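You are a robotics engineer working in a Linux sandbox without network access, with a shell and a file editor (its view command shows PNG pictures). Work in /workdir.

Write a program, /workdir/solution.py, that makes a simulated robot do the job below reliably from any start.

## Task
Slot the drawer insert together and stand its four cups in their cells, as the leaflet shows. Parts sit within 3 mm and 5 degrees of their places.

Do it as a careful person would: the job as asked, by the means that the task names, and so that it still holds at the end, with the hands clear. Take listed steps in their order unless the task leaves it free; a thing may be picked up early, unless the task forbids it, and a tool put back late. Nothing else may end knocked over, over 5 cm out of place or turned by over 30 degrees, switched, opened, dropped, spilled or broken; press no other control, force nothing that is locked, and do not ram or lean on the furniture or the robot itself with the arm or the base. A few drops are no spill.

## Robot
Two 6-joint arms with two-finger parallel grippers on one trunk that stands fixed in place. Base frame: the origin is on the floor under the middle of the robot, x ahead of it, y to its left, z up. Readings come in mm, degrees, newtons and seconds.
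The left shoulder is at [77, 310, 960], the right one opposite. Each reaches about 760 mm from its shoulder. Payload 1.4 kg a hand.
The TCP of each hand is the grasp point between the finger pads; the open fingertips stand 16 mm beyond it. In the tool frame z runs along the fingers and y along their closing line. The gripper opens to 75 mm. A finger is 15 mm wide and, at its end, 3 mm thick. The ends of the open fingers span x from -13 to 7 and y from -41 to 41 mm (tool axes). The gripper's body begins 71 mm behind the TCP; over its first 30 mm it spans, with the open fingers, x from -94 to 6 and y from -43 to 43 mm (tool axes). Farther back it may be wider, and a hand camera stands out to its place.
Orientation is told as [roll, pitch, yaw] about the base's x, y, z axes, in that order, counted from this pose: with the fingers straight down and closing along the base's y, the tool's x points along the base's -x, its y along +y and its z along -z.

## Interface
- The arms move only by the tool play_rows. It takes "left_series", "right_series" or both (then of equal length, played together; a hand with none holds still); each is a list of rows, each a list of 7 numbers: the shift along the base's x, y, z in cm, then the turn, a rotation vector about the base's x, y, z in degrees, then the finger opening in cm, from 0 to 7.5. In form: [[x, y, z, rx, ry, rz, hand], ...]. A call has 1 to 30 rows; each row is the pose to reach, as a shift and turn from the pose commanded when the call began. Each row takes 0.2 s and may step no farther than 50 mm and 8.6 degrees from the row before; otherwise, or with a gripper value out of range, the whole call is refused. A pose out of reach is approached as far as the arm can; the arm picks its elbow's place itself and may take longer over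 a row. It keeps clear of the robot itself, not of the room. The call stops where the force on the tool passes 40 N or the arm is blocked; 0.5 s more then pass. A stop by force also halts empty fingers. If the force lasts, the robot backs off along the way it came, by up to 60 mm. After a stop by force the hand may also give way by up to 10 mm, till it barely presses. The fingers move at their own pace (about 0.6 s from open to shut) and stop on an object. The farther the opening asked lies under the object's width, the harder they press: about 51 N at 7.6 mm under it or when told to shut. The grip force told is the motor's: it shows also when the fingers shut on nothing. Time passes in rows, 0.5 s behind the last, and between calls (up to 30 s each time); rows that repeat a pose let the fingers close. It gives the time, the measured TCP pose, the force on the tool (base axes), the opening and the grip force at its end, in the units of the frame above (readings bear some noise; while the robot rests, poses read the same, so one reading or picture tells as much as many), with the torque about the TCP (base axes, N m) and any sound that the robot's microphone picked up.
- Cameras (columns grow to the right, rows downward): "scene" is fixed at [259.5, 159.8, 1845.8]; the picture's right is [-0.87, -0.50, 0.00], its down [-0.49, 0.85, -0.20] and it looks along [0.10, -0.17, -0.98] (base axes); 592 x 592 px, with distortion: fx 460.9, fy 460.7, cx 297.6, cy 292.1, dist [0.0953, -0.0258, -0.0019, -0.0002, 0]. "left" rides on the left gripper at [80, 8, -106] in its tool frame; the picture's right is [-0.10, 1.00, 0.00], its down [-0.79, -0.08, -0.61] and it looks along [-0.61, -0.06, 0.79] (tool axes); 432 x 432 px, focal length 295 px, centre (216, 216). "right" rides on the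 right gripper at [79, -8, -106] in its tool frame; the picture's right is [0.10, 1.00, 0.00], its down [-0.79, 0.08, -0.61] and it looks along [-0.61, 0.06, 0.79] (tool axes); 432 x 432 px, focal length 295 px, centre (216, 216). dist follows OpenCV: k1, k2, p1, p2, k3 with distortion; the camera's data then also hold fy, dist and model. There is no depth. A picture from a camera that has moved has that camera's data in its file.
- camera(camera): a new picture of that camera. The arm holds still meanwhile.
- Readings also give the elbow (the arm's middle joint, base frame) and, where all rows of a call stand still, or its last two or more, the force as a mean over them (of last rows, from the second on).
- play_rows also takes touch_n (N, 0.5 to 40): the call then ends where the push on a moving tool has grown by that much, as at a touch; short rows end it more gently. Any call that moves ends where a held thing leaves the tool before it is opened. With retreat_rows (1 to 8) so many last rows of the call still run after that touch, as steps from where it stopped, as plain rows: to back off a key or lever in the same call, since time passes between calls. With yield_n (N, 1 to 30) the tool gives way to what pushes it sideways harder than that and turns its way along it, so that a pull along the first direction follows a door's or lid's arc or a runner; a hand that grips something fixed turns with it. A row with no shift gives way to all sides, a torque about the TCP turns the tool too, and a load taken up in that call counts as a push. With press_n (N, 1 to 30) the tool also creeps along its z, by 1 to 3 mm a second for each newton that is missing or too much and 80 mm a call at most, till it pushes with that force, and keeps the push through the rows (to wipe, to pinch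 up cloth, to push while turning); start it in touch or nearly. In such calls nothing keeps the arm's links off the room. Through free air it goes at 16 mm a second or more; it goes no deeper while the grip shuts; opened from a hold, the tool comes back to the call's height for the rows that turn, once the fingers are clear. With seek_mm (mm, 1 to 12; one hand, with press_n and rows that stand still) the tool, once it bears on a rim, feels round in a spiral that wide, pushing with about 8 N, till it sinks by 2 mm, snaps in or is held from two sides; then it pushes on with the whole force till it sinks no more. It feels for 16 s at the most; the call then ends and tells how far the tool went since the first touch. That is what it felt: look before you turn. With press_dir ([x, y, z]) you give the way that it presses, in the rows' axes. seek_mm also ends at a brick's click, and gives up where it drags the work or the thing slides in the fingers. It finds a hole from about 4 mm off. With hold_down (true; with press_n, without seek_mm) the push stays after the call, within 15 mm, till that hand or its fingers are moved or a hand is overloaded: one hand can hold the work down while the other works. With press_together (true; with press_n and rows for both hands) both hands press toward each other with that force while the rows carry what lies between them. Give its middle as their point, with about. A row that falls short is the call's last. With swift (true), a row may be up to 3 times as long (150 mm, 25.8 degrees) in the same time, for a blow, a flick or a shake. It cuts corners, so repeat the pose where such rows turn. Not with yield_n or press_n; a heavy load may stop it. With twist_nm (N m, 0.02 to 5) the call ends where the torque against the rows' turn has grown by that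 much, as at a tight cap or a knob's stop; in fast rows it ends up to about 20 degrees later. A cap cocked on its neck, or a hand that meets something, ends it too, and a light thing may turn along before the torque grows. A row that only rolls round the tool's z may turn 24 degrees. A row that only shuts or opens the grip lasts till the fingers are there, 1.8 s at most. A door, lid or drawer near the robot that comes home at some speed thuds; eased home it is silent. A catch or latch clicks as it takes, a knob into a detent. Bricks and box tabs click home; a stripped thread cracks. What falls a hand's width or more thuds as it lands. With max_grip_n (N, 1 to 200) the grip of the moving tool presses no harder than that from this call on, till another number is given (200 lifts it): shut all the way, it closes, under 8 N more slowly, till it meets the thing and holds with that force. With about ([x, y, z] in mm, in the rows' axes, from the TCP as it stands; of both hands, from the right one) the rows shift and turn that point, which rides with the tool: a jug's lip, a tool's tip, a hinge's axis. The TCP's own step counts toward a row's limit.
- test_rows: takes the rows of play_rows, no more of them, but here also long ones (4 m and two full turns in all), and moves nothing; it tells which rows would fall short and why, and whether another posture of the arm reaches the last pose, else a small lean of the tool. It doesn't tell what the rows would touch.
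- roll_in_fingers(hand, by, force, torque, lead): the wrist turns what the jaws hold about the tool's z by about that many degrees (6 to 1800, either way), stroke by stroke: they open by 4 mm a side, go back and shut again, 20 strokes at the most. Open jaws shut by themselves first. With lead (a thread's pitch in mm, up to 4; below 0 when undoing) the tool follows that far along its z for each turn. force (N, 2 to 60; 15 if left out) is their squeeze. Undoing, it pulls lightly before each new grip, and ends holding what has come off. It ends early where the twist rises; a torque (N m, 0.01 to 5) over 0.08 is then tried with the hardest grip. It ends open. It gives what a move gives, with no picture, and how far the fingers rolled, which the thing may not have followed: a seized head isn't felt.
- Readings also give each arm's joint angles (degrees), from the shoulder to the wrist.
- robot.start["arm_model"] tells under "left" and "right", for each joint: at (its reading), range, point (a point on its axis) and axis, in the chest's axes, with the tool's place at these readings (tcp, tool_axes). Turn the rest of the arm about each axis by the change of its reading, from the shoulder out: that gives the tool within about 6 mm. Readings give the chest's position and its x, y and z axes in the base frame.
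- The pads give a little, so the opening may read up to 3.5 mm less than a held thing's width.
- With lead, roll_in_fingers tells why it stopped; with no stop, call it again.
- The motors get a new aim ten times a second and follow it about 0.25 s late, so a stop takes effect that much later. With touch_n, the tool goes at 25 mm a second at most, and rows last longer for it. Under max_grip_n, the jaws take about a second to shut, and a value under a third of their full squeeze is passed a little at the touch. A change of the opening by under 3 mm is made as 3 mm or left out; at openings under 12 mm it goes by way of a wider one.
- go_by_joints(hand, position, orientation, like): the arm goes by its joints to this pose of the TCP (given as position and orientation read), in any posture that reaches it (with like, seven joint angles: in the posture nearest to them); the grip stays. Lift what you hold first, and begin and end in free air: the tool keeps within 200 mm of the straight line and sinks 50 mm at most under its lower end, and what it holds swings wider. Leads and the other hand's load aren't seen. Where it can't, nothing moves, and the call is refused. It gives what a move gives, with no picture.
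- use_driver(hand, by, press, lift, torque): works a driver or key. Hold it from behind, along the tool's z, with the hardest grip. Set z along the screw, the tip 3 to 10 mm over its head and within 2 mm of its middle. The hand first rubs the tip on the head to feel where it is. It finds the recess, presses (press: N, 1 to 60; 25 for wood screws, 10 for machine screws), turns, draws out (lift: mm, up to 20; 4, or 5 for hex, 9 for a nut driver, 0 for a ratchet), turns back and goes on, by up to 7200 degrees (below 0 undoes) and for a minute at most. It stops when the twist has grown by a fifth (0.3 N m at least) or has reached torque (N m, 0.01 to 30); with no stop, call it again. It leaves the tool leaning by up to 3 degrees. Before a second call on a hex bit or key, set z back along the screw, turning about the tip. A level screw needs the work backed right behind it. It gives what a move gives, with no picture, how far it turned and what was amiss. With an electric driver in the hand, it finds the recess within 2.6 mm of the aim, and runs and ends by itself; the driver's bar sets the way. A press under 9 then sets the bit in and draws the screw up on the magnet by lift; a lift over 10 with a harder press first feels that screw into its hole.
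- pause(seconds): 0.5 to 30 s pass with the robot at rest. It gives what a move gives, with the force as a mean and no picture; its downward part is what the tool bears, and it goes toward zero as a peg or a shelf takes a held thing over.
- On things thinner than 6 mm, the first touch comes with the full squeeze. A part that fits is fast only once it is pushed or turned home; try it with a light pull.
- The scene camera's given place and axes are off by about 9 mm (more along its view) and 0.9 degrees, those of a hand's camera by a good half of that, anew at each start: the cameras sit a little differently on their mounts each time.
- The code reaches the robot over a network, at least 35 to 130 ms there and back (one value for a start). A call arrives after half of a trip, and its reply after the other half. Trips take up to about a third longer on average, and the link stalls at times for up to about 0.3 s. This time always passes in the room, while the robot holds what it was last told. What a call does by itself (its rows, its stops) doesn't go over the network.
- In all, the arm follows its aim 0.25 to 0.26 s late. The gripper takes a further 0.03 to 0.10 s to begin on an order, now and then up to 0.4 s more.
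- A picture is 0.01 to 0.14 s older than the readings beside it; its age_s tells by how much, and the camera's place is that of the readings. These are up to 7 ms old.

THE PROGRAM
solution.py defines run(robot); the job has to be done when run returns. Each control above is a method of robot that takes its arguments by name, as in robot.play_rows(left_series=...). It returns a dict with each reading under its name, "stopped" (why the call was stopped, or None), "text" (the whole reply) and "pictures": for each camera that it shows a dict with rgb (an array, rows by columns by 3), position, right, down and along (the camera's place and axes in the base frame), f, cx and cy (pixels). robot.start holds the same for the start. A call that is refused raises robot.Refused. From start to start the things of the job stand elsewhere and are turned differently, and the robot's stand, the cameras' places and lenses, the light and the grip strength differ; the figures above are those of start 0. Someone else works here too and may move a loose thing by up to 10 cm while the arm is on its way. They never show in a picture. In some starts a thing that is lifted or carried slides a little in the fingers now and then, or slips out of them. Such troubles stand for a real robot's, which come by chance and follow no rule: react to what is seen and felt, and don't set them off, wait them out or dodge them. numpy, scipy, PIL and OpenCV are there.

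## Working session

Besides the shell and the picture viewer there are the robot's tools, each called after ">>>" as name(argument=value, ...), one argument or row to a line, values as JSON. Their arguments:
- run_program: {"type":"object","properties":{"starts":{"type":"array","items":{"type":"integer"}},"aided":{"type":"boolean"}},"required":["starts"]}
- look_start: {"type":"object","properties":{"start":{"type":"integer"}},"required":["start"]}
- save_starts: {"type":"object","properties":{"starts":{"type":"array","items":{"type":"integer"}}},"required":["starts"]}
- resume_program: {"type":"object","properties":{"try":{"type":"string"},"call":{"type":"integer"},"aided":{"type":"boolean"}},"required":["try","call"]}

Start 0 reads:
time_s: 0.0
left_position: [271.7, 448.1, 963.4]
left_orientation: [0.0, 1.3, 0.4]
left_ft_force: [-0.2, 0.4, -0.2]
left_moment: [0.01, 0.01, 0.05]
left_finger_gap: 75.0
left_gripper_force: 0.1
left_joint angles: [-29.8, 6.3, 0.0, 102.0, 72.9, 90.6, -29.4]
left_elbow: [102.9, 323.8, 1222.1]
right_position: [252.0, -478.8, 1014.2]
right_orientation: [-0.5, 0.2, -0.7]
right_ft_force: [-0.5, 0.0, 0.5]
right_moment: [-0.03, 0.02, 0.0]
right_finger_gap: 75.0
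right_gripper_force: 0.0
right_joint angles: [-36.9, 5.5, 0.0, 91.1, 83.3, 90.6, -36.2]
right_elbow: [96.1, -327.1, 1222.9]
chest position: [-0.1, 0.0, 959.9]
chest axes: [[1.0, -0.0004, 0.0], [0.0004, 1.0, 0.0], [0.0, 0.0, 1.0]]
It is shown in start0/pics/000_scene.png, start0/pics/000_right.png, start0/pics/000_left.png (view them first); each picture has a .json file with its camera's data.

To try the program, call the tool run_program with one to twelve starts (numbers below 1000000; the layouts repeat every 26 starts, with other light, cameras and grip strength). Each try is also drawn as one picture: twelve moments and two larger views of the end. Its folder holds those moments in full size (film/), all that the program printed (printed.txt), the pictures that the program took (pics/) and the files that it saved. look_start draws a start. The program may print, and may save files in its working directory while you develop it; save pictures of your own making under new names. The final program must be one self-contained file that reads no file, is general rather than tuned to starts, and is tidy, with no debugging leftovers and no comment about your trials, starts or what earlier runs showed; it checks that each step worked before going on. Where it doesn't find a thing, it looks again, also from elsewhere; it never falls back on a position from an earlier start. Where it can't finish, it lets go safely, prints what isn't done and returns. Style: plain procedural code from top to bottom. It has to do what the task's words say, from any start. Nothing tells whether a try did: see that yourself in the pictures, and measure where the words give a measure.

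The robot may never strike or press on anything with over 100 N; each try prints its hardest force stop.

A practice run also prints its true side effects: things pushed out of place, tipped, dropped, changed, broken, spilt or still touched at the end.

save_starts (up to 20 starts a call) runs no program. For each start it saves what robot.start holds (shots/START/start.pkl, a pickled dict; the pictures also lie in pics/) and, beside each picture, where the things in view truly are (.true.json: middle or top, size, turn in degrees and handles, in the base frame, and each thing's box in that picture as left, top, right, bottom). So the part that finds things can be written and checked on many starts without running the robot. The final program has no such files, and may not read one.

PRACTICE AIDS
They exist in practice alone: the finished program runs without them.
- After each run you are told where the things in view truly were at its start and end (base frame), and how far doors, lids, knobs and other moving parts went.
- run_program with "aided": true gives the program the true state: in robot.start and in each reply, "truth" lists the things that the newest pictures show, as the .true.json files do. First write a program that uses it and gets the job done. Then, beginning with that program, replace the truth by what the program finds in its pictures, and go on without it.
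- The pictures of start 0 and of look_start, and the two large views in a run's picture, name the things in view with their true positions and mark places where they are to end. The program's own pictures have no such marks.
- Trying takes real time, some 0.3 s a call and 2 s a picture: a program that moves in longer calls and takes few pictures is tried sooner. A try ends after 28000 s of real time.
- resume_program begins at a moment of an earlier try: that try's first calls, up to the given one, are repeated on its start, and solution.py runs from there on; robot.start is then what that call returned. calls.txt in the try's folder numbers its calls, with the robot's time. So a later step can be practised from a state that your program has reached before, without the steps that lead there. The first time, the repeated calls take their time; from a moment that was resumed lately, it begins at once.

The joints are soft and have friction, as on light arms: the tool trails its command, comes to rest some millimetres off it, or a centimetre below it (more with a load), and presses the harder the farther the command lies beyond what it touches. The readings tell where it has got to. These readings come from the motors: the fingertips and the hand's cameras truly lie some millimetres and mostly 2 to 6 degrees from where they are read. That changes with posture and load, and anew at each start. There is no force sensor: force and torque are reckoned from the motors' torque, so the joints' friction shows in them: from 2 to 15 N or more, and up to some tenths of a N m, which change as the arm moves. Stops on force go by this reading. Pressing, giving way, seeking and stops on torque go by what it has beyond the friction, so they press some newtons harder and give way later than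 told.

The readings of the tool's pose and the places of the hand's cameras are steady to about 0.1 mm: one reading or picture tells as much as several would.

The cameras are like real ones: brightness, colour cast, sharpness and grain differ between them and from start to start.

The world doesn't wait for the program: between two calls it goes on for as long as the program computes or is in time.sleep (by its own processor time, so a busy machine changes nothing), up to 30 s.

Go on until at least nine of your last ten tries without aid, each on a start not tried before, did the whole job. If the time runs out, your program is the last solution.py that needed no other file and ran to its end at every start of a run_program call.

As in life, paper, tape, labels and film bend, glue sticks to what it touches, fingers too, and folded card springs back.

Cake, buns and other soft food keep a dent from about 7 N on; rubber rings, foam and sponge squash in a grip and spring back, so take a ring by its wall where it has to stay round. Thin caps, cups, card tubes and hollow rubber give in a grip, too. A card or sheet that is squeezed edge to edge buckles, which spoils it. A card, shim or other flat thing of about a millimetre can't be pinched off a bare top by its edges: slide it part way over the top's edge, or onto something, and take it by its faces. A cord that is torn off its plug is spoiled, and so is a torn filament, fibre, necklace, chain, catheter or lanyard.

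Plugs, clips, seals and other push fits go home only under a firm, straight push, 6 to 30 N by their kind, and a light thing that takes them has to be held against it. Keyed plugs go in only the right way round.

```bash
cd /workdir; ls -laR . | head -50; for f in start0/pics/*.json; do echo $f; cat $f; echo; done; nproc; free -g; python3 -c "import cv2, scipy, numpy; print(cv2.__version__, scipy.__version__, numpy.__version__)"
```

```text
.:
total 16
drwxr-xr-x  4 agent agent 4096 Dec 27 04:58 .
drwxr-xr-x 22 root  root  4096 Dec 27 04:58 ..
drwxr-xr-x  2 agent agent 4096 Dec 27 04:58 pics
drwxr-xr-x  3 agent agent 4096 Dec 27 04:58 start0

./pics:
total 8
drwxr-xr-x 2 agent agent 4096 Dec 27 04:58 .
drwxr-xr-x 4 agent agent 4096 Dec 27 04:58 ..

./start0:
total 12
drwxr-xr-x 3 agent agent 4096 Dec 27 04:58 .
drwxr-xr-x 4 agent agent 4096 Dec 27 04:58 ..
drwxr-xr-x 2 agent agent 4096 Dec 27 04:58 pics

./start0/pics:
total 1060
drwxr-xr-x 2 agent agent   4096 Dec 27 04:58 .
drwxr-xr-x 3 agent agent   4096 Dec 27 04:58 ..
-rw-r--r-- 1 agent agent    197 Jan  1  1970 000_left.json
-rw-r--r-- 1 agent agent 267426 Jan  1  1970 000_left.png
-rw-r--r-- 1 agent agent    198 Jan  1  1970 000_right.json
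-rw-r--r-- 1 agent agent 242272 Jan  1  1970 000_right.png
-rw-r--r-- 1 agent agent    274 Jan  1  1970 000_scene.json
-rw-r--r-- 1 agent agent 547765 Jan  1  1970 000_scene.png
start0/pics/000_left.json
{"position": [194.7, 455.2, 1071.7], "right": [0.0883, 0.9961, -0.0038], "down": [0.8012, -0.0687, 0.5945], "along": [0.592, -0.0554, -0.8041], "f": 295.0, "cx": 216.0, "cy": 216.0, "age_s": 0.039}
start0/pics/000_right.json
{"position": [172.8, -485.1, 1121.4], "right": [-0.0865, 0.9962, -0.0102], "down": [0.7903, 0.0748, 0.6081], "along": [0.6066, 0.0445, -0.7938], "f": 295.0, "cx": 216.0, "cy": 216.0, "age_s": 0.038}
start0/pics/000_scene.json
{"position": [259.5, 159.8, 1845.8], "right": [-0.8671, -0.4981, 0.0], "down": [-0.4882, 0.8497, -0.199], "along": [0.0992, -0.1726, -0.98], "f": 460.9, "cx": 297.6, "cy": 292.1, "fy": 460.7, "dist": [0.0953, -0.0258, -0.0019, -0.0002, 0], "model": "radial", "age_s": 0.047}
2
               total        used        free      shared  buff/cache   available
Mem:               3           0           3           0           0           3
Swap:              0           0           0
4.12.0 1.16.1 2.3.5
```

View /workdir/start0/pics/000_scene.png

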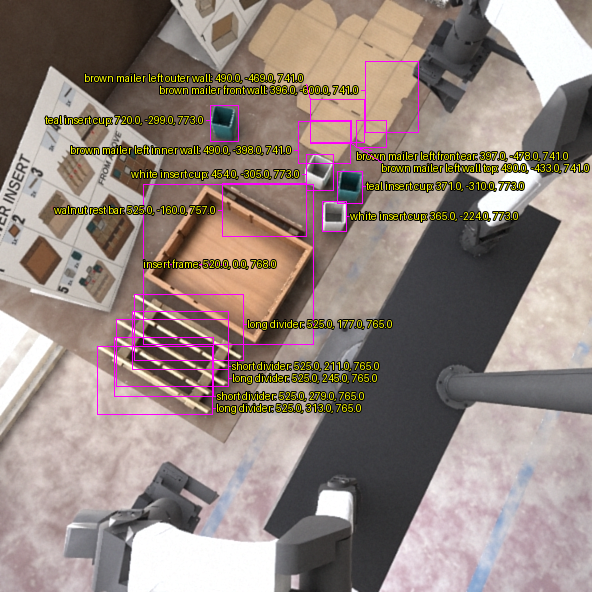

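View /workdir/start0/pics/000_left.png

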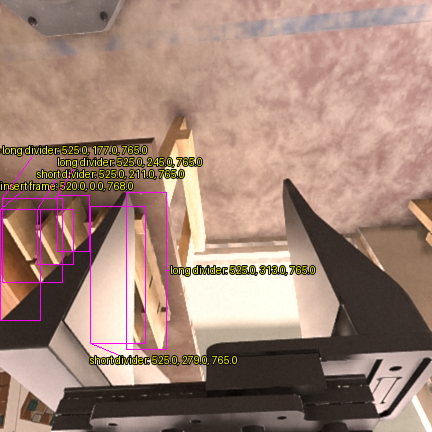

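View /workdir/start0/pics/000_right.png

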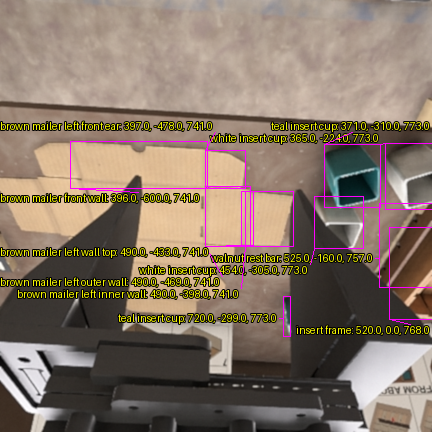

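>>> save_starts(
  starts=[0,1,2,3,4,5,6,7,8,9,10,11,12,13,14,15,16,17,18,19],
)

```text
shots/0: start.pkl, pics/000_scene.true.json, pics/000_right.true.json, pics/000_left.true.json
shots/1: start.pkl, pics/000_scene.true.json, pics/000_right.true.json, pics/000_left.true.json
shots/2: start.pkl, pics/000_scene.true.json, pics/000_right.true.json, pics/000_left.true.json
shots/3: start.pkl, pics/000_scene.true.json, pics/000_right.true.json, pics/000_left.true.json
shots/4: start.pkl, pics/000_scene.true.json, pics/000_right.true.json, pics/000_left.true.json
shots/5: start.pkl, pics/000_scene.true.json, pics/000_right.true.json, pics/000_left.true.json
shots/6: start.pkl, pics/000_scene.true.json, pics/000_right.true.json, pics/000_left.true.json
shots/7: start.pkl, pics/000_scene.true.json, pics/000_right.true.json, pics/000_left.true.json
shots/8: start.pkl, pics/000_scene.true.json, pics/000_right.true.json, pics/000_left.true.json
shots/9: start.pkl, pics/000_scene.true.json, pics/000_right.true.json, pics/000_left.true.json
shots/10: start.pkl, pics/000_scene.true.json, pics/000_right.true.json, pics/000_left.true.json
shots/11: start.pkl, pics/000_scene.true.json, pics/000_right.true.json, pics/000_left.true.json
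shots/12: start.pkl, pics/000_scene.true.json, pics/000_right.true.json, pics/000_left.true.json
shots/13: start.pkl, pics/000_scene.true.json, pics/000_right.true.json, pics/000_left.true.json
shots/14: start.pkl, pics/000_scene.true.json, pics/000_right.true.json, pics/000_left.true.json
shots/15: start.pkl, pics/000_scene.true.json, pics/000_right.true.json, pics/000_left.true.json
shots/16: start.pkl, pics/000_scene.true.json, pics/000_right.true.json, pics/000_left.true.json
shots/17: start.pkl, pics/000_scene.true.json, pics/000_right.true.json, pics/000_left.true.json
shots/18: start.pkl, pics/000_scene.true.json, pics/000_right.true.json, pics/000_left.true.json
shots/19: start.pkl, pics/000_scene.true.json, pics/000_right.true.json, pics/000_left.true.json
```

>>> look_start(
  start=1,
)

```text
time_s: 0.0
left_position: [257.4, 473.1, 964.9]
left_orientation: [-0.2, 0.6, 0.6]
left_ft_force: [-0.4, -0.3, -0.8]
left_moment: [-0.01, 0.02, 0.04]
left_finger_gap: 75.0
left_gripper_force: 0.1
left_joint angles: [-35.6, 6.1, 0.0, 101.7, 72.8, 90.2, -35.0]
left_elbow: [98.9, 327.9, 1222.0]
right_position: [267.4, -455.1, 965.1]
right_orientation: [0.0, 0.9, -0.5]
right_ft_force: [-0.8, -0.4, 0.1]
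right_moment: [0.02, 0.0, 0.03]
right_finger_gap: 75.0
right_gripper_force: 0.0
right_joint angles: [-31.4, 5.9, 0.0, 101.9, 72.9, 90.5, -30.9]
right_elbow: [100.1, -325.0, 1222.9]
chest position: [-0.1, 0.0, 960.1]
chest axes: [[1.0, -0.0004, 0.0], [0.0004, 1.0, 0.0], [0.0, 0.0, 1.0]]
pictures: runs/002_start1/pics/000_scene.png, runs/002_start1/pics/000_right.png, runs/002_start1/pics/000_left.png
```

>>> save_starts(
  starts=[20,21,22,23,24,25,26,27,28,29,30,31,32,33,34,35,36,37,38,39],
)

```text
shots/20: start.pkl, pics/000_scene.true.json, pics/000_right.true.json, pics/000_left.true.json
shots/21: start.pkl, pics/000_scene.true.json, pics/000_right.true.json, pics/000_left.true.json
shots/22: start.pkl, pics/000_scene.true.json, pics/000_right.true.json, pics/000_left.true.json
shots/23: start.pkl, pics/000_scene.true.json, pics/000_right.true.json, pics/000_left.true.json
shots/24: start.pkl, pics/000_scene.true.json, pics/000_right.true.json, pics/000_left.true.json
shots/25: start.pkl, pics/000_scene.true.json, pics/000_right.true.json, pics/000_left.true.json
shots/26: start.pkl, pics/000_scene.true.json, pics/000_right.true.json, pics/000_left.true.json
shots/27: start.pkl, pics/000_scene.true.json, pics/000_right.true.json, pics/000_left.true.json
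shots/28: start.pkl, pics/000_scene.true.json, pics/000_right.true.json, pics/000_left.true.json
shots/29: start.pkl, pics/000_scene.true.json, pics/000_right.true.json, pics/000_left.true.json
shots/30: start.pkl, pics/000_scene.true.json, pics/000_right.true.json, pics/000_left.true.json
shots/31: start.pkl, pics/000_scene.true.json, pics/000_right.true.json, pics/000_left.true.json
shots/32: start.pkl, pics/000_scene.true.json, pics/000_right.true.json, pics/000_left.true.json
shots/33: start.pkl, pics/000_scene.true.json, pics/000_right.true.json, pics/000_left.true.json
shots/34: start.pkl, pics/000_scene.true.json, pics/000_right.true.json, pics/000_left.true.json
shots/35: start.pkl, pics/000_scene.true.json, pics/000_right.true.json, pics/000_left.true.json
shots/36: start.pkl, pics/000_scene.true.json, pics/000_right.true.json, pics/000_left.true.json
shots/37: start.pkl, pics/000_scene.true.json, pics/000_right.true.json, pics/000_left.true.json
shots/38: start.pkl, pics/000_scene.true.json, pics/000_right.true.json, pics/000_left.true.json
shots/39: start.pkl, pics/000_scene.true.json, pics/000_right.true.json, pics/000_left.true.json
```

```bash
cd /workdir; ls shots/0 shots/0/pics; cat shots/0/pics/000_scene.true.json; echo; python3 -c "
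import pickle
d=pickle.load(open('shots/0/start.pkl','rb'))
for k,v in d.items():
    if k=='pictures':
        for c in v: print(c,{a:(b if a!='rgb' else b.shape) for a,b in v[c].items()})
    else: print(k,':',v)
"
```

```text
shots/0:
pics
start.pkl

shots/0/pics:
000_left.json
000_left.png
000_left.true.json
000_right.json
000_right.png
000_right.true.json
000_scene.json
000_scene.png
000_scene.true.json
{"time_s": 0.0, "things": [{"name": "insert frame", "centre": [520.0, 0.0, 768.0], "size": [260.0, 300.0, 56.0], "yaw": -91.0, "tilt": 0, "foot_top_z": [740.0, 796.0], "box": [143, 184, 313, 344]}, {"name": "short divider", "centre": [525.0, 279.0, 765.0], "size": [244.0, 6.0, 50.0], "yaw": 0.0, "tilt": 0, "foot_top_z": [740.0, 790.0], "box": [114, 337, 213, 396]}, {"name": "short divider", "centre": [525.0, 211.0, 765.0], "size": [244.0, 6.0, 50.0], "yaw": 0.0, "tilt": 0, "foot_top_z": [740.0, 790.0], "box": [132, 311, 228, 369]}, {"name": "long divider", "centre": [525.0, 313.0, 765.0], "size": [284.0, 6.0, 50.0], "yaw": 0.0, "tilt": 0, "foot_top_z": [740.0, 790.0], "box": [97, 346, 212, 414]}, {"name": "long divider", "centre": [525.0, 245.0, 765.0], "size": [284.0, 6.0, 50.0], "yaw": 0.0, "tilt": 0, "foot_top_z": [740.0, 790.0], "box": [116, 319, 228, 386]}, {"name": "long divider", "centre": [525.0, 177.0, 765.0], "size": [284.0, 6.0, 50.0], "yaw": 0.0, "tilt": 0, "foot_top_z": [740.0, 790.0], "box": [134, 294, 243, 360]}, {"name": "walnut rest bar", "centre": [525.0, -160.0, 757.0], "size": [234.0, 6.0, 34.0], "yaw": 0.0, "tilt": 0, "foot_top_z": [740.0, 774.0], "box": [222, 183, 306, 236]}, {"name": "teal insert cup", "centre": [720.0, -299.0, 773.0], "size": [52.0, 52.0, 66.0], "yaw": -161.0, "tilt": 0, "foot_top_z": [740.0, 806.0], "box": [210, 105, 238, 141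]}, {"name": "white insert cup", "centre": [365.0, -224.0, 773.0], "size": [52.0, 52.0, 66.0], "yaw": 28.0, "tilt": 0, "foot_top_z": [740.0, 806.0], "box": [322, 201, 346, 231]}, {"name": "white insert cup", "centre": [454.0, -305.0, 773.0], "size": [52.0, 52.0, 66.0], "yaw": -87.0, "tilt": 0, "foot_top_z": [740.0, 806.0], "box": [306, 154, 333, 190]}, {"name": "teal insert cup", "centre": [371.0, -310.0, 773.0], "size": [52.0, 52.0, 66.0], "yaw": -159.0, "tilt": 0, "foot_top_z": [740.0, 806.0], "box": [337, 171, 362, 203]}, {"name": "brown mailer left front ear", "centre": [397.0, -478.0, 741.0], "handles": [[401.0, -456.0, 741.0]], "moves": "turns", "axis": [1.0, 0.0, 0.0], "pivot": [395.0, -505.0, 741.0], "now": -0.0, "shut_open": [90.0, 0.0], "box": [356, 120, 386, 147]}, {"name": "brown mailer front wall", "centre": [396.0, -600.0, 741.0], "moves": "turns", "axis": [0.0, 1.0, 0.0], "pivot": [428.0, -600.0, 741.0], "now": 0.0, "shut_open": [90.0, 0.0], "box": [365, 61, 418, 132]}, {"name": "brown mailer left outer wall", "centre": [490.0, -469.0, 741.0], "moves": "turns", "axis": [1.0, 0.0, 0.0], "pivot": [490.0, -502.0, 741.0], "now": 0.0, "shut_open": [90.0, 0.0], "box": [310, 99, 364, 142]}, {"name": "brown mailer left wall top", "centre": [490.0, -433.0, 741.0], "moves": "turns", "axis": [1.0, 0.0, 0.0], "pivot": [490.0, -437.0, 741.0], "now": 0.0, "shut_open": [90.0, 0.0], "box": [310, 120, 351, 143]}, {"name": "brown mailer left inner wall", "centre": [490.0, -398.0, 741.0], "handles": [[490.0, -374.0, 741.0]], "moves": "turns", "axis": [1.0, 0.0, 0.0], "pivot": [490.0, -430.0, 741.0], "now": 0.0, "shut_open": [90.0, 0.0], "box": [298, 121, 350, 163]}]}
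stopped : None
text : time_s: 0.0
left_position: [271.7, 448.1, 963.4]
left_orientation: [0.0, 1.3, 0.4]
left_ft_force: [-0.2, 0.4, -0.2]
left_moment: [0.01, 0.01, 0.05]
left_finger_gap: 75.0
left_gripper_force: 0.1
left_joint angles: [-29.8, 6.3, 0.0, 102.0, 72.9, 90.6, -29.4]
left_elbow: [102.9, 323.8, 1222.1]
right_position: [252.0, -478.8, 1014.2]
right_orientation: [-0.5, 0.2, -0.7]
right_ft_force: [-0.5, 0.0, 0.5]
right_moment: [-0.03, 0.02, 0.0]
right_finger_gap: 75.0
right_gripper_force: 0.0
right_joint angles: [-36.9, 5.5, 0.0, 91.1, 83.3, 90.6, -36.2]
right_elbow: [96.1, -327.1, 1222.9]
chest position: [-0.1, 0.0, 959.9]
chest axes: [[1.0, -0.0004, 0.0], [0.0004, 1.0, 0.0], [0.0, 0.0, 1.0]]
time_s : 0.0
left_position : [271.7, 448.1, 963.4]
left_orientation : [0.0, 1.3, 0.4]
left_ft_force : [-0.2, 0.4, -0.2]
left_moment : [0.01, 0.01, 0.05]
left_finger_gap : 75.0
left_gripper_force : 0.1
left_joint angles : [-29.8, 6.3, 0.0, 102.0, 72.9, 90.6, -29.4]
left_elbow : [102.9, 323.8, 1222.1]
right_position : [252.0, -478.8, 1014.2]
right_orientation : [-0.5, 0.2, -0.7]
right_ft_force : [-0.5, 0.0, 0.5]
right_moment : [-0.03, 0.02, 0.0]
right_finger_gap : 75.0
right_gripper_force : 0.0
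right_joint angles : [-36.9, 5.5, 0.0, 91.1, 83.3, 90.6, -36.2]
right_elbow : [96.1, -327.1, 1222.9]
chest position : [-0.1, 0.0, 959.9]
chest axes : [[1.0, -0.0004, 0.0], [0.0004, 1.0, 0.0], [0.0, 0.0, 1.0]]
scene {'position': array([ 259.5,  159.8, 1845.8]), 'right': array([-0.8671, -0.4981,  0.    ]), 'down': array([-0.4882,  0.8497, -0.199 ]), 'along': array([ 0.0992, -0.1726, -0.98  ]), 'f': 460.9, 'cx': 297.6, 'cy': 292.1, 'fy': 460.7, 'dist': array([ 0.0953, -0.0258, -0.0019, -0.0002,  0.    ]), 'model': 'radial', 'age_s': 0.047, 'rgb': (592, 592, 3)}
right {'position': array([ 172.8, -485.1, 1121.4]), 'right': array([-0.0865,  0.9962, -0.0102]), 'down': array([0.7903, 0.0748, 0.6081]), 'along': array([ 0.6066,  0.0445, -0.7938]), 'f': 295.0, 'cx': 216.0, 'cy': 216.0, 'age_s': 0.038, 'rgb': (432, 432, 3)}
left {'position': array([ 194.7,  455.2, 1071.7]), 'right': array([ 0.0883,  0.9961, -0.0038]), 'down': array([ 0.8012, -0.0687,  0.5945]), 'along': array([ 0.592 , -0.0554, -0.8041]), 'f': 295.0, 'cx': 216.0, 'cy': 216.0, 'age_s': 0.039, 'rgb': (432, 432, 3)}
arm_model : {'left': {'at': [-29.8, 6.27, 0.0, 101.99, 72.86, 90.59, -29.36], 'range': [[-148.0, 173.0], [-88.0, 118.0], [0.0, 0.0], [2.0, 175.0], [-88.0, 88.0], [2.0, 178.0], [-118.0, 118.0]], 'point': [[60.0, 300.0, -40.9], [77.4, 309.9, 0.0], [77.4, 309.9, 0.0], [102.4, 324.2, 262.4], [320.6, 449.2, 242.6], [353.6, 468.1, 167.9], [318.5, 448.5, 133.4]], 'axis': [[0.0, 0.0, -1.0], [-0.497, 0.8678, 0.0], [0.0, 0.0, 0.0], [-0.497, 0.8678, 0.0], [-0.497, 0.8678, 0.0], [0.8676, 0.4969, -0.0196], [0.0221, 0.0007, 0.9998]], 'slides': [False, False, False, False, False, False, False], 'tcp': [271.7, 448.1, 3.4], 'tool_axes': [[-0.9997, -0.0076, 0.0221], [-0.0076, 1.0, -0.0005], [-0.0221, -0.0007, -0.9998]]}, 'right':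 {'at': [-36.88, 5.54, 0.0, 91.07, 83.25, 90.57, -36.16], 'range': [[-148.0, 173.0], [-88.0, 118.0], [0.0, 0.0], [2.0, 175.0], [-88.0, 88.0], [2.0, 178.0], [-118.0, 118.0]], 'point': [[60.0, -300.0, -40.9], [76.0, -312.0, 0.0], [76.0, -312.0, 0.0], [96.4, -327.3, 262.8], [296.6, -477.5, 294.2], [328.3, -501.3, 220.3], [296.6, -477.9, 184.9]], 'axis': [[0.0, 0.0, 1.0], [0.6001, 0.7999, 0.0], [0.0, 0.0, 0.0], [0.6001, 0.7999, 0.0], [0.6001, 0.7999, 0.0], [-0.7999, 0.6001, -0.0024], [-0.0041, -0.0095, -0.9999]], 'slides': [False, False, False, False, False, False, False], 'tcp': [252.0, -478.6, 54.1], 'tool_axes': [[-0.9999, 0.0125, 0.004], [0.0125, 0.9999, -0.0095], [-0.0041, -0.0095, -0.9999]]}}
```

View /workdir/runs/002_start1/pics/000_scene.png

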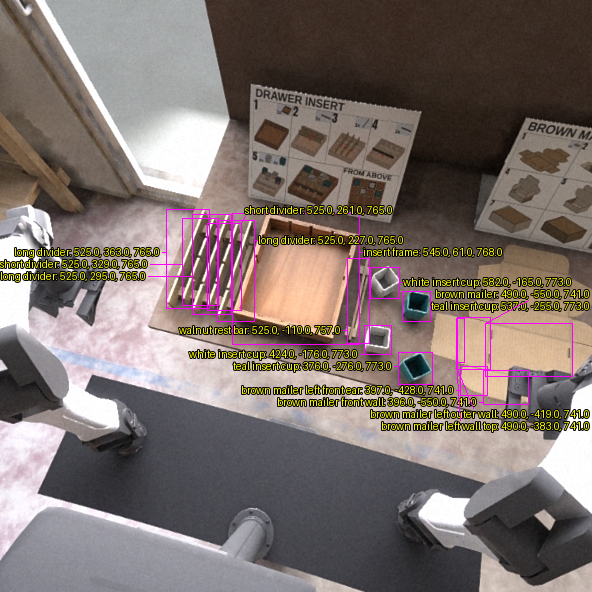

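```bash
cd /workdir; cat > summ.py <<'E'
import json,pickle,sys
for s in range(40):
    T={}
    L=[]
    for c in ['scene','left','right']:
        for t in json.load(open(f'shots/{s}/pics/000_{c}.true.json'))['things']:
            if 'mailer' in t['name']: continue
            k=(t['name'],tuple(t['centre']))
            if k not in T: T[k]=t
    d=pickle.load(open(f'shots/{s}/start.pkl','rb'))
    p=d['pictures']['scene']
    print('---',s,p['position'],p['along'],round(p['f']),p['rgb'].shape, d['left_position'],d['right_position'],d['chest position'])
    print('; '.join(f"{t['name'].replace('insert ','').replace(' divider','')} {[int(x) for x in t['centre']]} {t.get('yaw')}" for t in sorted(T.values(),key=lambda t:(t['name'],t['centre'][1]))))
E
python3 summ.py
```

```text
--- 0 [ 259.5  159.8 1845.8] [ 0.0992 -0.1726 -0.98  ] 461 (592, 592, 3) [271.7, 448.1, 963.4] [252.0, -478.8, 1014.2] [-0.1, 0.0, 959.9]
frame [520, 0, 768] -91.0; long [525, 177, 765] 0.0; long [525, 245, 765] 0.0; long [525, 313, 765] 0.0; short [525, 211, 765] 0.0; short [525, 279, 765] 0.0; teal cup [371, -310, 773] -159.0; teal cup [720, -299, 773] -161.0; walnut rest bar [525, -160, 757] 0.0; white cup [454, -305, 773] -87.0; white cup [365, -224, 773] 28.0
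--- 1 [ 110.   -55.1 1804.2] [ 0.3452  0.0918 -0.934 ] 428 (592, 592, 3) [257.4, 473.1, 964.9] [267.4, -455.1, 965.1] [-0.1, 0.0, 960.1]
frame [545, 61, 768] -91.0; long [525, 227, 765] 0.0; long [525, 295, 765] 0.0; long [525, 363, 765] 0.0; short [525, 261, 765] 0.0; short [525, 329, 765] 0.0; teal cup [376, -276, 773] 129.0; teal cup [537, -255, 773] 2.0; walnut rest bar [525, -110, 757] 0.0; white cup [424, -176, 773] -85.0; white cup [582, -165, 773] -134.0
--- 2 [ 309.3 -241.7 1802.7] [ 0.1892  0.1351 -0.9726] 639 (592, 592, 3) [293.1, 409.6, 965.7] [333.0, -210.4, 967.4] [-0.2, -0.0, 960.1]
frame [504, -95, 768] -84.0; long [525, 77, 765] 0.0; long [525, 145, 765] 0.0; long [525, 213, 765] 0.0; short [525, 111, 765] 0.0; short [525, 179, 765] 0.0; teal cup [672, -419, 773] 165.0; teal cup [439, -406, 773] -86.0; walnut rest bar [525, -260, 757] 0.0; white cup [659, -335, 773] -55.0; white cup [571, -322, 773] -95.0
--- 3 [ 304.3 -267.3 1781.2] [ 0.1827  0.1573 -0.9705] 622 (592, 592, 3) [296.7, 405.6, 963.7] [329.4, -215.2, 967.3] [0.2, -0.0, 960.0]
frame [499, -97, 768] -93.0; long [525, 77, 765] 0.0; long [525, 145, 765] 0.0; long [525, 213, 765] 0.0; short [525, 111, 765] 0.0; short [525, 179, 765] 0.0; teal cup [410, -392, 773] 84.0; teal cup [689, -347, 773] 77.0; walnut rest bar [525, -260, 757] 0.0; white cup [517, -360, 773] -175.0; white cup [354, -297, 773] -14.0
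--- 4 [ 312.5 -320.8 1791.2] [ 0.1579  0.2404 -0.9577] 628 (592, 592, 3) [318.7, 95.6, 968.4] [251.3, -474.3, 1018.6] [-0.1, 0.1, 960.0]
frame [495, -7, 768] -91.0; long [525, 177, 765] 0.0; long [525, 245, 765] 0.0; long [525, 313, 765] 0.0; short [525, 211, 765] 0.0; short [525, 279, 765] 0.0; teal cup [644, -296, 773] 139.0; teal cup [592, -213, 773] -4.0; walnut rest bar [525, -160, 757] 0.0; white cup [388, -334, 773] -162.0; white cup [416, -228, 773] -72.0
--- 5 [ 167.5 -507.9 1676.5] [ 0.2486  0.4461 -0.8597] 558 (592, 592, 3) [258.3, 472.6, 987.6] [268.3, -454.8, 1008.1] [-0.0, -0.1, 960.1]
frame [508, 65, 768] -87.0; long [525, 227, 765] 0.0; long [525, 295, 765] 0.0; long [525, 363, 765] 0.0; short [525, 261, 765] 0.0; short [525, 329, 765] 0.0; teal cup [383, -212, 773] 145.0; teal cup [588, -196, 773] 20.0; walnut rest bar [525, -110, 757] 0.0; white cup [504, -230, 773] 84.0; white cup [703, -178, 773] 2.0
--- 6 [ 272.6  134.5 1850.3] [ 0.1577 -0.1743 -0.972 ] 487 (592, 592, 3) [270.1, 449.4, 965.0] [253.9, -474.3, 965.7] [0.0, 0.0, 960.2]
frame [487, 22, 768] -91.0; long [525, 177, 765] 0.0; long [525, 245, 765] 0.0; long [525, 313, 765] 0.0; short [525, 211, 765] 0.0; short [525, 279, 765] 0.0; teal cup [618, -288, 773] -14.0; teal cup [491, -262, 773] -96.0; walnut rest bar [525, -160, 757] 0.0; white cup [385, -282, 773] 46.0; white cup [725, -274, 773] 121.0
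--- 7 [ 151.2  173.7 1819. ] [ 0.2646 -0.1833 -0.9468] 457 (592, 592, 3) [239.2, 488.0, 965.0] [282.0, -436.1, 965.1] [-0.1, 0.1, 960.1]
frame [537, 116, 768] -87.0; long [525, 277, 765] 0.0; long [525, 345, 765] 0.0; long [525, 413, 765] 0.0; short [525, 311, 765] 0.0; short [525, 379, 765] 0.0; teal cup [370, -259, 773] 176.0; teal cup [607, -146, 773] 89.0; walnut rest bar [525, -60, 757] 0.0; white cup [774, -145, 773] -102.0; white cup [436, -113, 773] -169.0
--- 8 [ 211.2  239.4 1818.5] [ 0.2257 -0.2609 -0.9386] 536 (592, 592, 3) [267.5, 453.3, 965.6] [254.6, -470.0, 1007.5] [0.1, 0.0, 959.9]
frame [510, 4, 768] -89.0; long [525, 177, 765] 0.0; long [525, 245, 765] 0.0; long [525, 313, 765] 0.0; short [525, 211, 765] 0.0; short [525, 279, 765] 0.0; teal cup [782, -263, 773] 73.0; teal cup [507, -224, 773] -108.0; walnut rest bar [525, -160, 757] 0.0; white cup [614, -325, 773] 93.0; white cup [388, -226, 773] 58.0
--- 9 [ 314.3  -74.9 1886.9] [ 0.197  -0.0098 -0.9804] 680 (592, 592, 3) [285.7, 429.5, 966.2] [235.9, -490.8, 963.7] [0.1, 0.2, 960.1]
frame [496, -30, 768] -90.0; long [525, 127, 765] 0.0; long [525, 195, 765] 0.0; long [525, 263, 765] 0.0; short [525, 161, 765] 0.0; short [525, 229, 765] 0.0; teal cup [602, -332, 773] -158.0; teal cup [471, -266, 773] -49.0; walnut rest bar [525, -210, 757] 0.0; white cup [377, -403, 773] 124.0; white cup [486, -362, 773] -164.0
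--- 10 [ 178.1  -94.8 1840.8] [ 0.2189  0.0951 -0.9711] 462 (592, 592, 3) [272.4, 448.9, 964.7] [253.3, -477.4, 1024.9] [-0.0, 0.1, 960.1]
frame [526, 17, 768] -94.0; long [525, 177, 765] 0.0; long [525, 245, 765] 0.0; long [525, 313, 765] 0.0; short [525, 211, 765] 0.0; short [525, 279, 765] 0.0; teal cup [753, -285, 773] -2.0; teal cup [453, -218, 773] -94.0; walnut rest bar [525, -160, 757] 0.0; white cup [408, -305, 773] -80.0; white cup [579, -231, 773] -148.0
--- 11 [ 163.9  106.1 1825.5] [ 0.2039 -0.1576 -0.9662] 482 (592, 592, 3) [281.8, 433.8, 965.3] [238.0, -488.7, 964.7] [-0.2, 0.1, 960.0]
frame [539, -50, 768] 87.0; long [525, 127, 765] 0.0; long [525, 195, 765] 0.0; long [525, 263, 765] 0.0; short [525, 161, 765] 0.0; short [525, 229, 765] 0.0; teal cup [385, -343, 773] -105.0; teal cup [582, -298, 773] -94.0; walnut rest bar [525, -210, 757] 0.0; white cup [766, -288, 773] 163.0; white cup [362, -242, 773] -4.0
--- 12 [ 211.3  -28.8 1862.6] [ 0.2635 -0.0395 -0.9638] 429 (592, 592, 3) [290.8, 415.7, 966.2] [225.8, -503.2, 965.6] [0.1, -0.0, 960.1]
frame [508, -91, 768] -93.0; long [525, 77, 765] 0.0; long [525, 145, 765] 0.0; long [525, 213, 765] 0.0; short [525, 111, 765] 0.0; short [525, 179, 765] 0.0; teal cup [425, -346, 773] 177.0; teal cup [695, -304, 773] 42.0; walnut rest bar [525, -260, 757] 0.0; white cup [709, -418, 773] 53.0; white cup [527, -321, 773] 119.0
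--- 13 [ 152.8  472.  1641.3] [ 0.3374 -0.5008 -0.7971] 634 (592, 592, 3) [271.2, 449.2, 962.8] [334.5, -208.7, 967.9] [0.1, 0.1, 959.9]
frame [564, 3, 768] -89.0; long [525, 177, 765] 0.0; long [525, 245, 765] 0.0; long [525, 313, 765] 0.0; short [525, 211, 765] 0.0; short [525, 279, 765] 0.0; teal cup [358, -278, 773] -93.0; teal cup [625, -246, 773] 96.0; walnut rest bar [525, -160, 757] 0.0; white cup [722, -318, 773] 51.0; white cup [505, -262, 773] 91.0
--- 14 [ 105.3 -203.  2157.5] [ 0.2012  0.1728 -0.9642] 740 (592, 592, 3) [274.2, 451.9, 965.0] [252.4, -473.7, 965.4] [-0.1, 0.1, 960.0]
frame [542, 14, 768] -88.0; long [525, 177, 765] 0.0; long [525, 245, 765] 0.0; long [525, 313, 765] 0.0; short [525, 211, 765] 0.0; short [525, 279, 765] 0.0; teal cup [532, -265, 773] -32.0; teal cup [622, -235, 773] 170.0; walnut rest bar [525, -160, 757] 0.0; white cup [367, -270, 773] 43.0; white cup [766, -219, 773] 159.0
--- 15 [ 243.6  253.  1771.5] [ 0.3014 -0.2211 -0.9275] 627 (592, 592, 3) [270.2, 449.8, 965.5] [342.3, -194.8, 967.0] [-0.2, -0.2, 960.0]
frame [490, 2, 768] -89.0; long [525, 177, 765] 0.0; long [525, 245, 765] 0.0; long [525, 313, 765] 0.0; short [525, 211, 765] 0.0; short [525, 279, 765] 0.0; teal cup [699, -321, 773] 91.0; teal cup [599, -319, 773] 172.0; walnut rest bar [525, -160, 757] 0.0; white cup [524, -225, 773] 97.0; white cup [709, -219, 773] -13.0
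--- 16 [ 294.8   45.6 1858.3] [ 0.0493 -0.0318 -0.9983] 444 (592, 592, 3) [274.3, 447.5, 1008.0] [250.1, -477.4, 964.1] [-0.1, 0.0, 960.0]
frame [509, -4, 768] -90.0; long [525, 177, 765] 0.0; long [525, 245, 765] 0.0; long [525, 313, 765] 0.0; short [525, 211, 765] 0.0; short [525, 279, 765] 0.0; teal cup [384, -320, 773] -159.0; teal cup [556, -244, 773] -170.0; walnut rest bar [525, -160, 757] 0.0; white cup [473, -299, 773] -80.0; white cup [401, -217, 773] -109.0
--- 17 [ 242.   157.2 1813.5] [ 0.1178 -0.2202 -0.9683] 440 (592, 592, 3) [291.5, 413.7, 964.8] [356.4, -290.7, 967.0] [-0.1, 0.0, 960.0]
frame [530, -74, 768] -91.0; long [525, 77, 765] 0.0; long [525, 145, 765] 0.0; long [525, 213, 765] 0.0; short [525, 111, 765] 0.0; short [525, 179, 765] 0.0; teal cup [691, -402, 773] 120.0; teal cup [550, -339, 773] -91.0; walnut rest bar [525, -260, 757] 0.0; white cup [407, -323, 773] -90.0; white cup [660, -315, 773] -114.0
--- 18 [  33.3 1161.2 2046.9] [ 0.2282 -0.6792 -0.6976] 791 (592, 592, 3) [281.0, 440.4, 984.7] [326.0, -220.0, 987.5] [-0.0, -0.1, 959.9]
frame [532, -44, 768] -96.0; long [525, 127, 765] 0.0; long [525, 195, 765] 0.0; long [525, 263, 765] 0.0; short [525, 161, 765] 0.0; short [525, 229, 765] 0.0; teal cup [612, -389, 773] -93.0; teal cup [711, -236, 773] 171.0; walnut rest bar [525, -210, 757] 0.0; white cup [542, -284, 773] -88.0; white cup [399, -266, 773] 133.0
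--- 19 [ 164.5  -35.2 2190.3] [ 0.2203  0.0772 -0.9724] 638 (592, 592, 3) [254.6, 471.3, 990.9] [266.7, -452.6, 965.6] [-0.1, -0.0, 960.2]
frame [554, 60, 768] -90.0; long [525, 227, 765] 0.0; long [525, 295, 765] 0.0; long [525, 363, 765] 0.0; short [525, 261, 765] 0.0; short [525, 329, 765] 0.0; teal cup [608, -193, 773] -122.0; teal cup [727, -153, 773] -39.0; walnut rest bar [525, -110, 757] 0.0; white cup [595, -279, 773] -5.0; white cup [428, -237, 773] 33.0
--- 20 [2.4770e+02 8.0000e-01 1.8776e+03] [ 0.2287 -0.0443 -0.9725] 481 (592, 592, 3) [248.4, 480.8, 988.0] [274.2, -444.9, 963.9] [-0.1, 0.2, 960.0]
frame [546, 110, 768] -86.0; long [525, 277, 765] 0.0; long [525, 345, 765] 0.0; long [525, 413, 765] 0.0; short [525, 311, 765] 0.0; short [525, 379, 765] 0.0; teal cup [379, -263, 773] 45.0; teal cup [508, -128, 773] 22.0; walnut rest bar [525, -60, 757] 0.0; white cup [672, -233, 773] -23.0; white cup [764, -72, 773] -24.0
--- 21 [  85.7  265.1 2161.6] [ 0.2643 -0.3209 -0.9095] 789 (592, 592, 3) [293.5, 412.5, 963.4] [216.8, -500.1, 1027.8] [0.0, 0.3, 960.0]
frame [552, -92, 768] -93.0; long [525, 77, 765] 0.0; long [525, 145, 765] 0.0; long [525, 213, 765] 0.0; short [525, 111, 765] 0.0; short [525, 179, 765] 0.0; teal cup [406, -383, 773] 12.0; teal cup [630, -318, 773] 59.0; walnut rest bar [525, -260, 757] 0.0; white cup [675, -438, 773] 41.0; white cup [488, -336, 773] -89.0
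--- 22 [ 316.6 -259.1 1822.5] [ 0.1305  0.1476 -0.9804] 539 (592, 592, 3) [281.7, 433.8, 967.2] [335.8, -206.8, 967.4] [-0.1, -0.1, 960.0]
frame [507, -39, 768] -85.0; long [525, 127, 765] 0.0; long [525, 195, 765] 0.0; long [525, 263, 765] 0.0; short [525, 161, 765] 0.0; short [525, 229, 765] 0.0; teal cup [371, -436, 773] -35.0; teal cup [780, -234, 773] -22.0; walnut rest bar [525, -210, 757] 0.0; white cup [533, -375, 773] -155.0; white cup [420, -332, 773] -72.0
--- 23 [ 2.9470e+02 -1.3000e+00  1.8764e+03] [ 0.2137 -0.0245 -0.9766] 433 (592, 592, 3) [271.9, 454.1, 964.8] [252.7, -471.3, 964.6] [-0.0, 0.0, 959.8]
frame [540, 11, 768] -86.0; long [525, 177, 765] 0.0; long [525, 245, 765] 0.0; long [525, 313, 765] 0.0; short [525, 211, 765] 0.0; short [525, 279, 765] 0.0; teal cup [366, -267, 773] 143.0; teal cup [474, -246, 773] 110.0; walnut rest bar [525, -160, 757] 0.0; white cup [703, -309, 773] -166.0; white cup [577, -251, 773] -19.0
--- 24 [  94.9   -5.  1806.4] [ 0.352  -0.0565 -0.9343] 476 (592, 592, 3) [238.9, 487.6, 965.4] [282.2, -436.0, 1018.7] [-0.1, 0.0, 959.9]
frame [519, 104, 768] -92.0; long [525, 277, 765] 0.0; long [525, 345, 765] 0.0; long [525, 413, 765] 0.0; short [525, 311, 765] 0.0; short [525, 379, 765] 0.0; teal cup [387, -234, 773] -31.0; teal cup [593, -161, 773] 17.0; walnut rest bar [525, -60, 757] 0.0; white cup [503, -137, 773] 97.0; white cup [412, -131, 773] -79.0
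--- 25 [ 279.  -121.6 1852.5] [ 0.1133  0.1545 -0.9815] 523 (592, 592, 3) [270.2, 447.6, 964.8] [251.0, -475.3, 965.7] [-0.1, -0.0, 960.2]
frame [552, 7, 768] 94.0; long [525, 177, 765] 0.0; long [525, 245, 765] 0.0; long [525, 313, 765] 0.0; short [525, 211, 765] 0.0; short [525, 279, 765] 0.0; teal cup [649, -336, 773] -113.0; teal cup [497, -250, 773] -179.0; walnut rest bar [525, -160, 757] 0.0; white cup [396, -213, 773] -101.0; white cup [691, -205, 773] 103.0
--- 26 [ 204.3  -51.9 1843.9] [ 0.2025  0.05   -0.978 ] 447 (592, 592, 3) [271.4, 447.3, 964.1] [250.8, -479.4, 965.2] [-0.1, -0.0, 960.0]
frame [520, 0, 768] -91.0; long [525, 177, 765] 0.0; long [525, 245, 765] 0.0; long [525, 313, 765] 0.0; short [525, 211, 765] 0.0; short [525, 279, 765] 0.0; teal cup [371, -310, 773] -159.0; teal cup [720, -299, 773] -161.0; walnut rest bar [525, -160, 757] 0.0; white cup [454, -305, 773] -87.0; white cup [365, -224, 773] 28.0
--- 27 [ 233.   151.8 1839.5] [ 0.1819 -0.1097 -0.9772] 581 (592, 592, 3) [258.0, 470.9, 987.0] [265.4, -453.9, 965.0] [-0.2, 0.1, 960.1]
frame [545, 61, 768] -91.0; long [525, 227, 765] 0.0; long [525, 295, 765] 0.0; long [525, 363, 765] 0.0; short [525, 261, 765] 0.0; short [525, 329, 765] 0.0; teal cup [376, -276, 773] 129.0; teal cup [537, -255, 773] 2.0; walnut rest bar [525, -110, 757] 0.0; white cup [424, -176, 773] -85.0; white cup [582, -165, 773] -134.0
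--- 28 [  84.3  397.9 1636.4] [ 0.3567 -0.416  -0.8365] 556 (592, 592, 3) [292.8, 409.7, 965.3] [304.6, -249.8, 967.0] [0.1, -0.1, 960.1]
frame [504, -95, 768] -84.0; long [525, 77, 765] 0.0; long [525, 145, 765] 0.0; long [525, 213, 765] 0.0; short [525, 111, 765] 0.0; short [525, 179, 765] 0.0; teal cup [672, -419, 773] 165.0; teal cup [439, -406, 773] -86.0; walnut rest bar [525, -260, 757] 0.0; white cup [659, -335, 773] -55.0; white cup [571, -322, 773] -95.0
--- 29 [-447.3  931.8 1962.1] [ 0.5154 -0.5777 -0.6329] 791 (592, 592, 3) [294.5, 404.3, 963.9] [341.8, -317.5, 967.2] [-0.1, 0.1, 960.1]
frame [499, -97, 768] -93.0; long [525, 77, 765] 0.0; long [525, 145, 765] 0.0; long [525, 213, 765] 0.0; short [525, 111, 765] 0.0; short [525, 179, 765] 0.0; teal cup [410, -392, 773] 84.0; teal cup [689, -347, 773] 77.0; walnut rest bar [525, -260, 757] 0.0; white cup [517, -360, 773] -175.0; white cup [354, -297, 773] -14.0
--- 30 [ 145.2 -128.3 1827. ] [ 0.2199  0.1271 -0.9672] 491 (592, 592, 3) [273.7, 450.8, 964.4] [253.8, -477.7, 997.0] [-0.1, 0.1, 960.0]
frame [495, -7, 768] -91.0; long [525, 177, 765] 0.0; long [525, 245, 765] 0.0; long [525, 313, 765] 0.0; short [525, 211, 765] 0.0; short [525, 279, 765] 0.0; teal cup [644, -296, 773] 139.0; teal cup [592, -213, 773] -4.0; walnut rest bar [525, -160, 757] 0.0; white cup [388, -334, 773] -162.0; white cup [416, -228, 773] -72.0
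--- 31 [ 260.   216.7 1847.3] [ 0.1875 -0.159  -0.9693] 638 (592, 592, 3) [256.6, 471.3, 997.4] [268.6, -456.5, 963.5] [-0.0, -0.1, 959.7]
frame [508, 65, 768] -87.0; long [525, 227, 765] 0.0; long [525, 295, 765] 0.0; long [525, 363, 765] 0.0; short [525, 261, 765] 0.0; short [525, 329, 765] 0.0; teal cup [383, -212, 773] 145.0; teal cup [588, -196, 773] 20.0; walnut rest bar [525, -110, 757] 0.0; white cup [504, -230, 773] 84.0; white cup [703, -178, 773] 2.0
--- 32 [ 168.9  527.8 1665.4] [ 0.2345 -0.4525 -0.8604] 522 (592, 592, 3) [272.7, 449.5, 1014.5] [334.3, -208.3, 967.2] [0.1, -0.1, 960.0]
frame [487, 22, 768] -91.0; long [525, 177, 765] 0.0; long [525, 245, 765] 0.0; long [525, 313, 765] 0.0; short [525, 211, 765] 0.0; short [525, 279, 765] 0.0; teal cup [618, -288, 773] -14.0; teal cup [491, -262, 773] -96.0; walnut rest bar [525, -160, 757] 0.0; white cup [385, -282, 773] 46.0; white cup [725, -274, 773] 121.0
--- 33 [ 317.1  582.7 1695.3] [ 0.1751 -0.438  -0.8818] 571 (592, 592, 3) [240.0, 487.7, 963.7] [281.2, -435.5, 965.4] [0.0, -0.2, 960.0]
frame [537, 116, 768] -87.0; long [525, 277, 765] 0.0; long [525, 345, 765] 0.0; long [525, 413, 765] 0.0; short [525, 311, 765] 0.0; short [525, 379, 765] 0.0; teal cup [370, -259, 773] 176.0; teal cup [607, -146, 773] 89.0; walnut rest bar [525, -60, 757] 0.0; white cup [774, -145, 773] -102.0; white cup [436, -113, 773] -169.0
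--- 34 [ 340.8   13.4 1877.6] [ 0.111  -0.1127 -0.9874] 478 (592, 592, 3) [269.2, 455.3, 965.7] [254.9, -473.6, 965.2] [0.1, 0.0, 959.9]
frame [510, 4, 768] -89.0; long [525, 177, 765] 0.0; long [525, 245, 765] 0.0; long [525, 313, 765] 0.0; short [525, 211, 765] 0.0; short [525, 279, 765] 0.0; teal cup [782, -263, 773] 73.0; teal cup [507, -224, 773] -108.0; walnut rest bar [525, -160, 757] 0.0; white cup [614, -325, 773] 93.0; white cup [388, -226, 773] 58.0
--- 35 [ 343.   615.6 1650.7] [ 0.1605 -0.6302 -0.7597] 718 (592, 592, 3) [285.5, 429.2, 966.2] [236.0, -490.9, 999.2] [0.1, 0.1, 959.9]
frame [496, -30, 768] -90.0; long [525, 127, 765] 0.0; long [525, 195, 765] 0.0; long [525, 263, 765] 0.0; short [525, 161, 765] 0.0; short [525, 229, 765] 0.0; teal cup [602, -332, 773] -158.0; teal cup [471, -266, 773] -49.0; walnut rest bar [525, -210, 757] 0.0; white cup [377, -403, 773] 124.0; white cup [486, -362, 773] -164.0
--- 36 [ 140.3   -6.2 1822.2] [ 0.311  -0.0192 -0.9502] 421 (592, 592, 3) [271.5, 446.8, 964.0] [251.3, -475.8, 965.0] [0.1, -0.0, 960.1]
frame [526, 17, 768] -94.0; long [525, 177, 765] 0.0; long [525, 245, 765] 0.0; long [525, 313, 765] 0.0; short [525, 211, 765] 0.0; short [525, 279, 765] 0.0; teal cup [753, -285, 773] -2.0; teal cup [453, -218, 773] -94.0; walnut rest bar [525, -160, 757] 0.0; white cup [408, -305, 773] -80.0; white cup [579, -231, 773] -148.0
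--- 37 [ 295.1  635.7 1595.6] [ 0.1865 -0.6523 -0.7347] 549 (592, 592, 3) [281.8, 434.8, 964.2] [239.2, -489.7, 1003.6] [-0.0, -0.1, 960.0]
frame [539, -50, 768] 87.0; long [525, 127, 765] 0.0; long [525, 195, 765] 0.0; long [525, 263, 765] 0.0; short [525, 161, 765] 0.0; short [525, 229, 765] 0.0; teal cup [385, -343, 773] -105.0; teal cup [582, -298, 773] -94.0; walnut rest bar [525, -210, 757] 0.0; white cup [766, -288, 773] 163.0; white cup [362, -242, 773] -4.0
--- 38 [ 101.   451.2 1620.6] [ 0.3944 -0.5247 -0.7544] 689 (592, 592, 3) [291.3, 415.9, 965.5] [299.7, -257.8, 1016.3] [0.0, 0.2, 960.0]
frame [508, -91, 768] -93.0; long [525, 77, 765] 0.0; long [525, 145, 765] 0.0; long [525, 213, 765] 0.0; short [525, 111, 765] 0.0; short [525, 179, 765] 0.0; teal cup [425, -346, 773] 177.0; teal cup [695, -304, 773] 42.0; walnut rest bar [525, -260, 757] 0.0; white cup [709, -418, 773] 53.0; white cup [527, -321, 773] 119.0
--- 39 [ 306.   106.3 1811.1] [ 0.0977 -0.0805 -0.992 ] 477 (592, 592, 3) [270.5, 448.3, 962.0] [343.0, -194.0, 968.2] [0.0, -0.1, 960.0]
frame [564, 3, 768] -89.0; long [525, 177, 765] 0.0; long [525, 245, 765] 0.0; long [525, 313, 765] 0.0; short [525, 211, 765] 0.0; short [525, 279, 765] 0.0; teal cup [358, -278, 773] -93.0; teal cup [625, -246, 773] 96.0; walnut rest bar [525, -160, 757] 0.0; white cup [722, -318, 773] 51.0; white cup [505, -262, 773] 91.0
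```

```bash
cd /workdir; cat > mont.py <<'E'
import pickle,numpy as np,cv2
for g in range(3):
    ims=[]
    for s in range(g*9,g*9+9):
        d=pickle.load(open(f'shots/{s}/start.pkl','rb'))
        im=cv2.resize(d['pictures']['scene']['rgb'],(592,592)).copy()
        cv2.putText(im,str(s),(10,30),0,1,(255,255,0),2)
        ims.append(im)
    M=np.vstack([np.hstack(ims[i*3:i*3+3]) for i in range(3)])
    cv2.imwrite(f'pics/m{g}.png',M[:,:,::-1])
E
python3 mont.py
```

```text
(no output)
```

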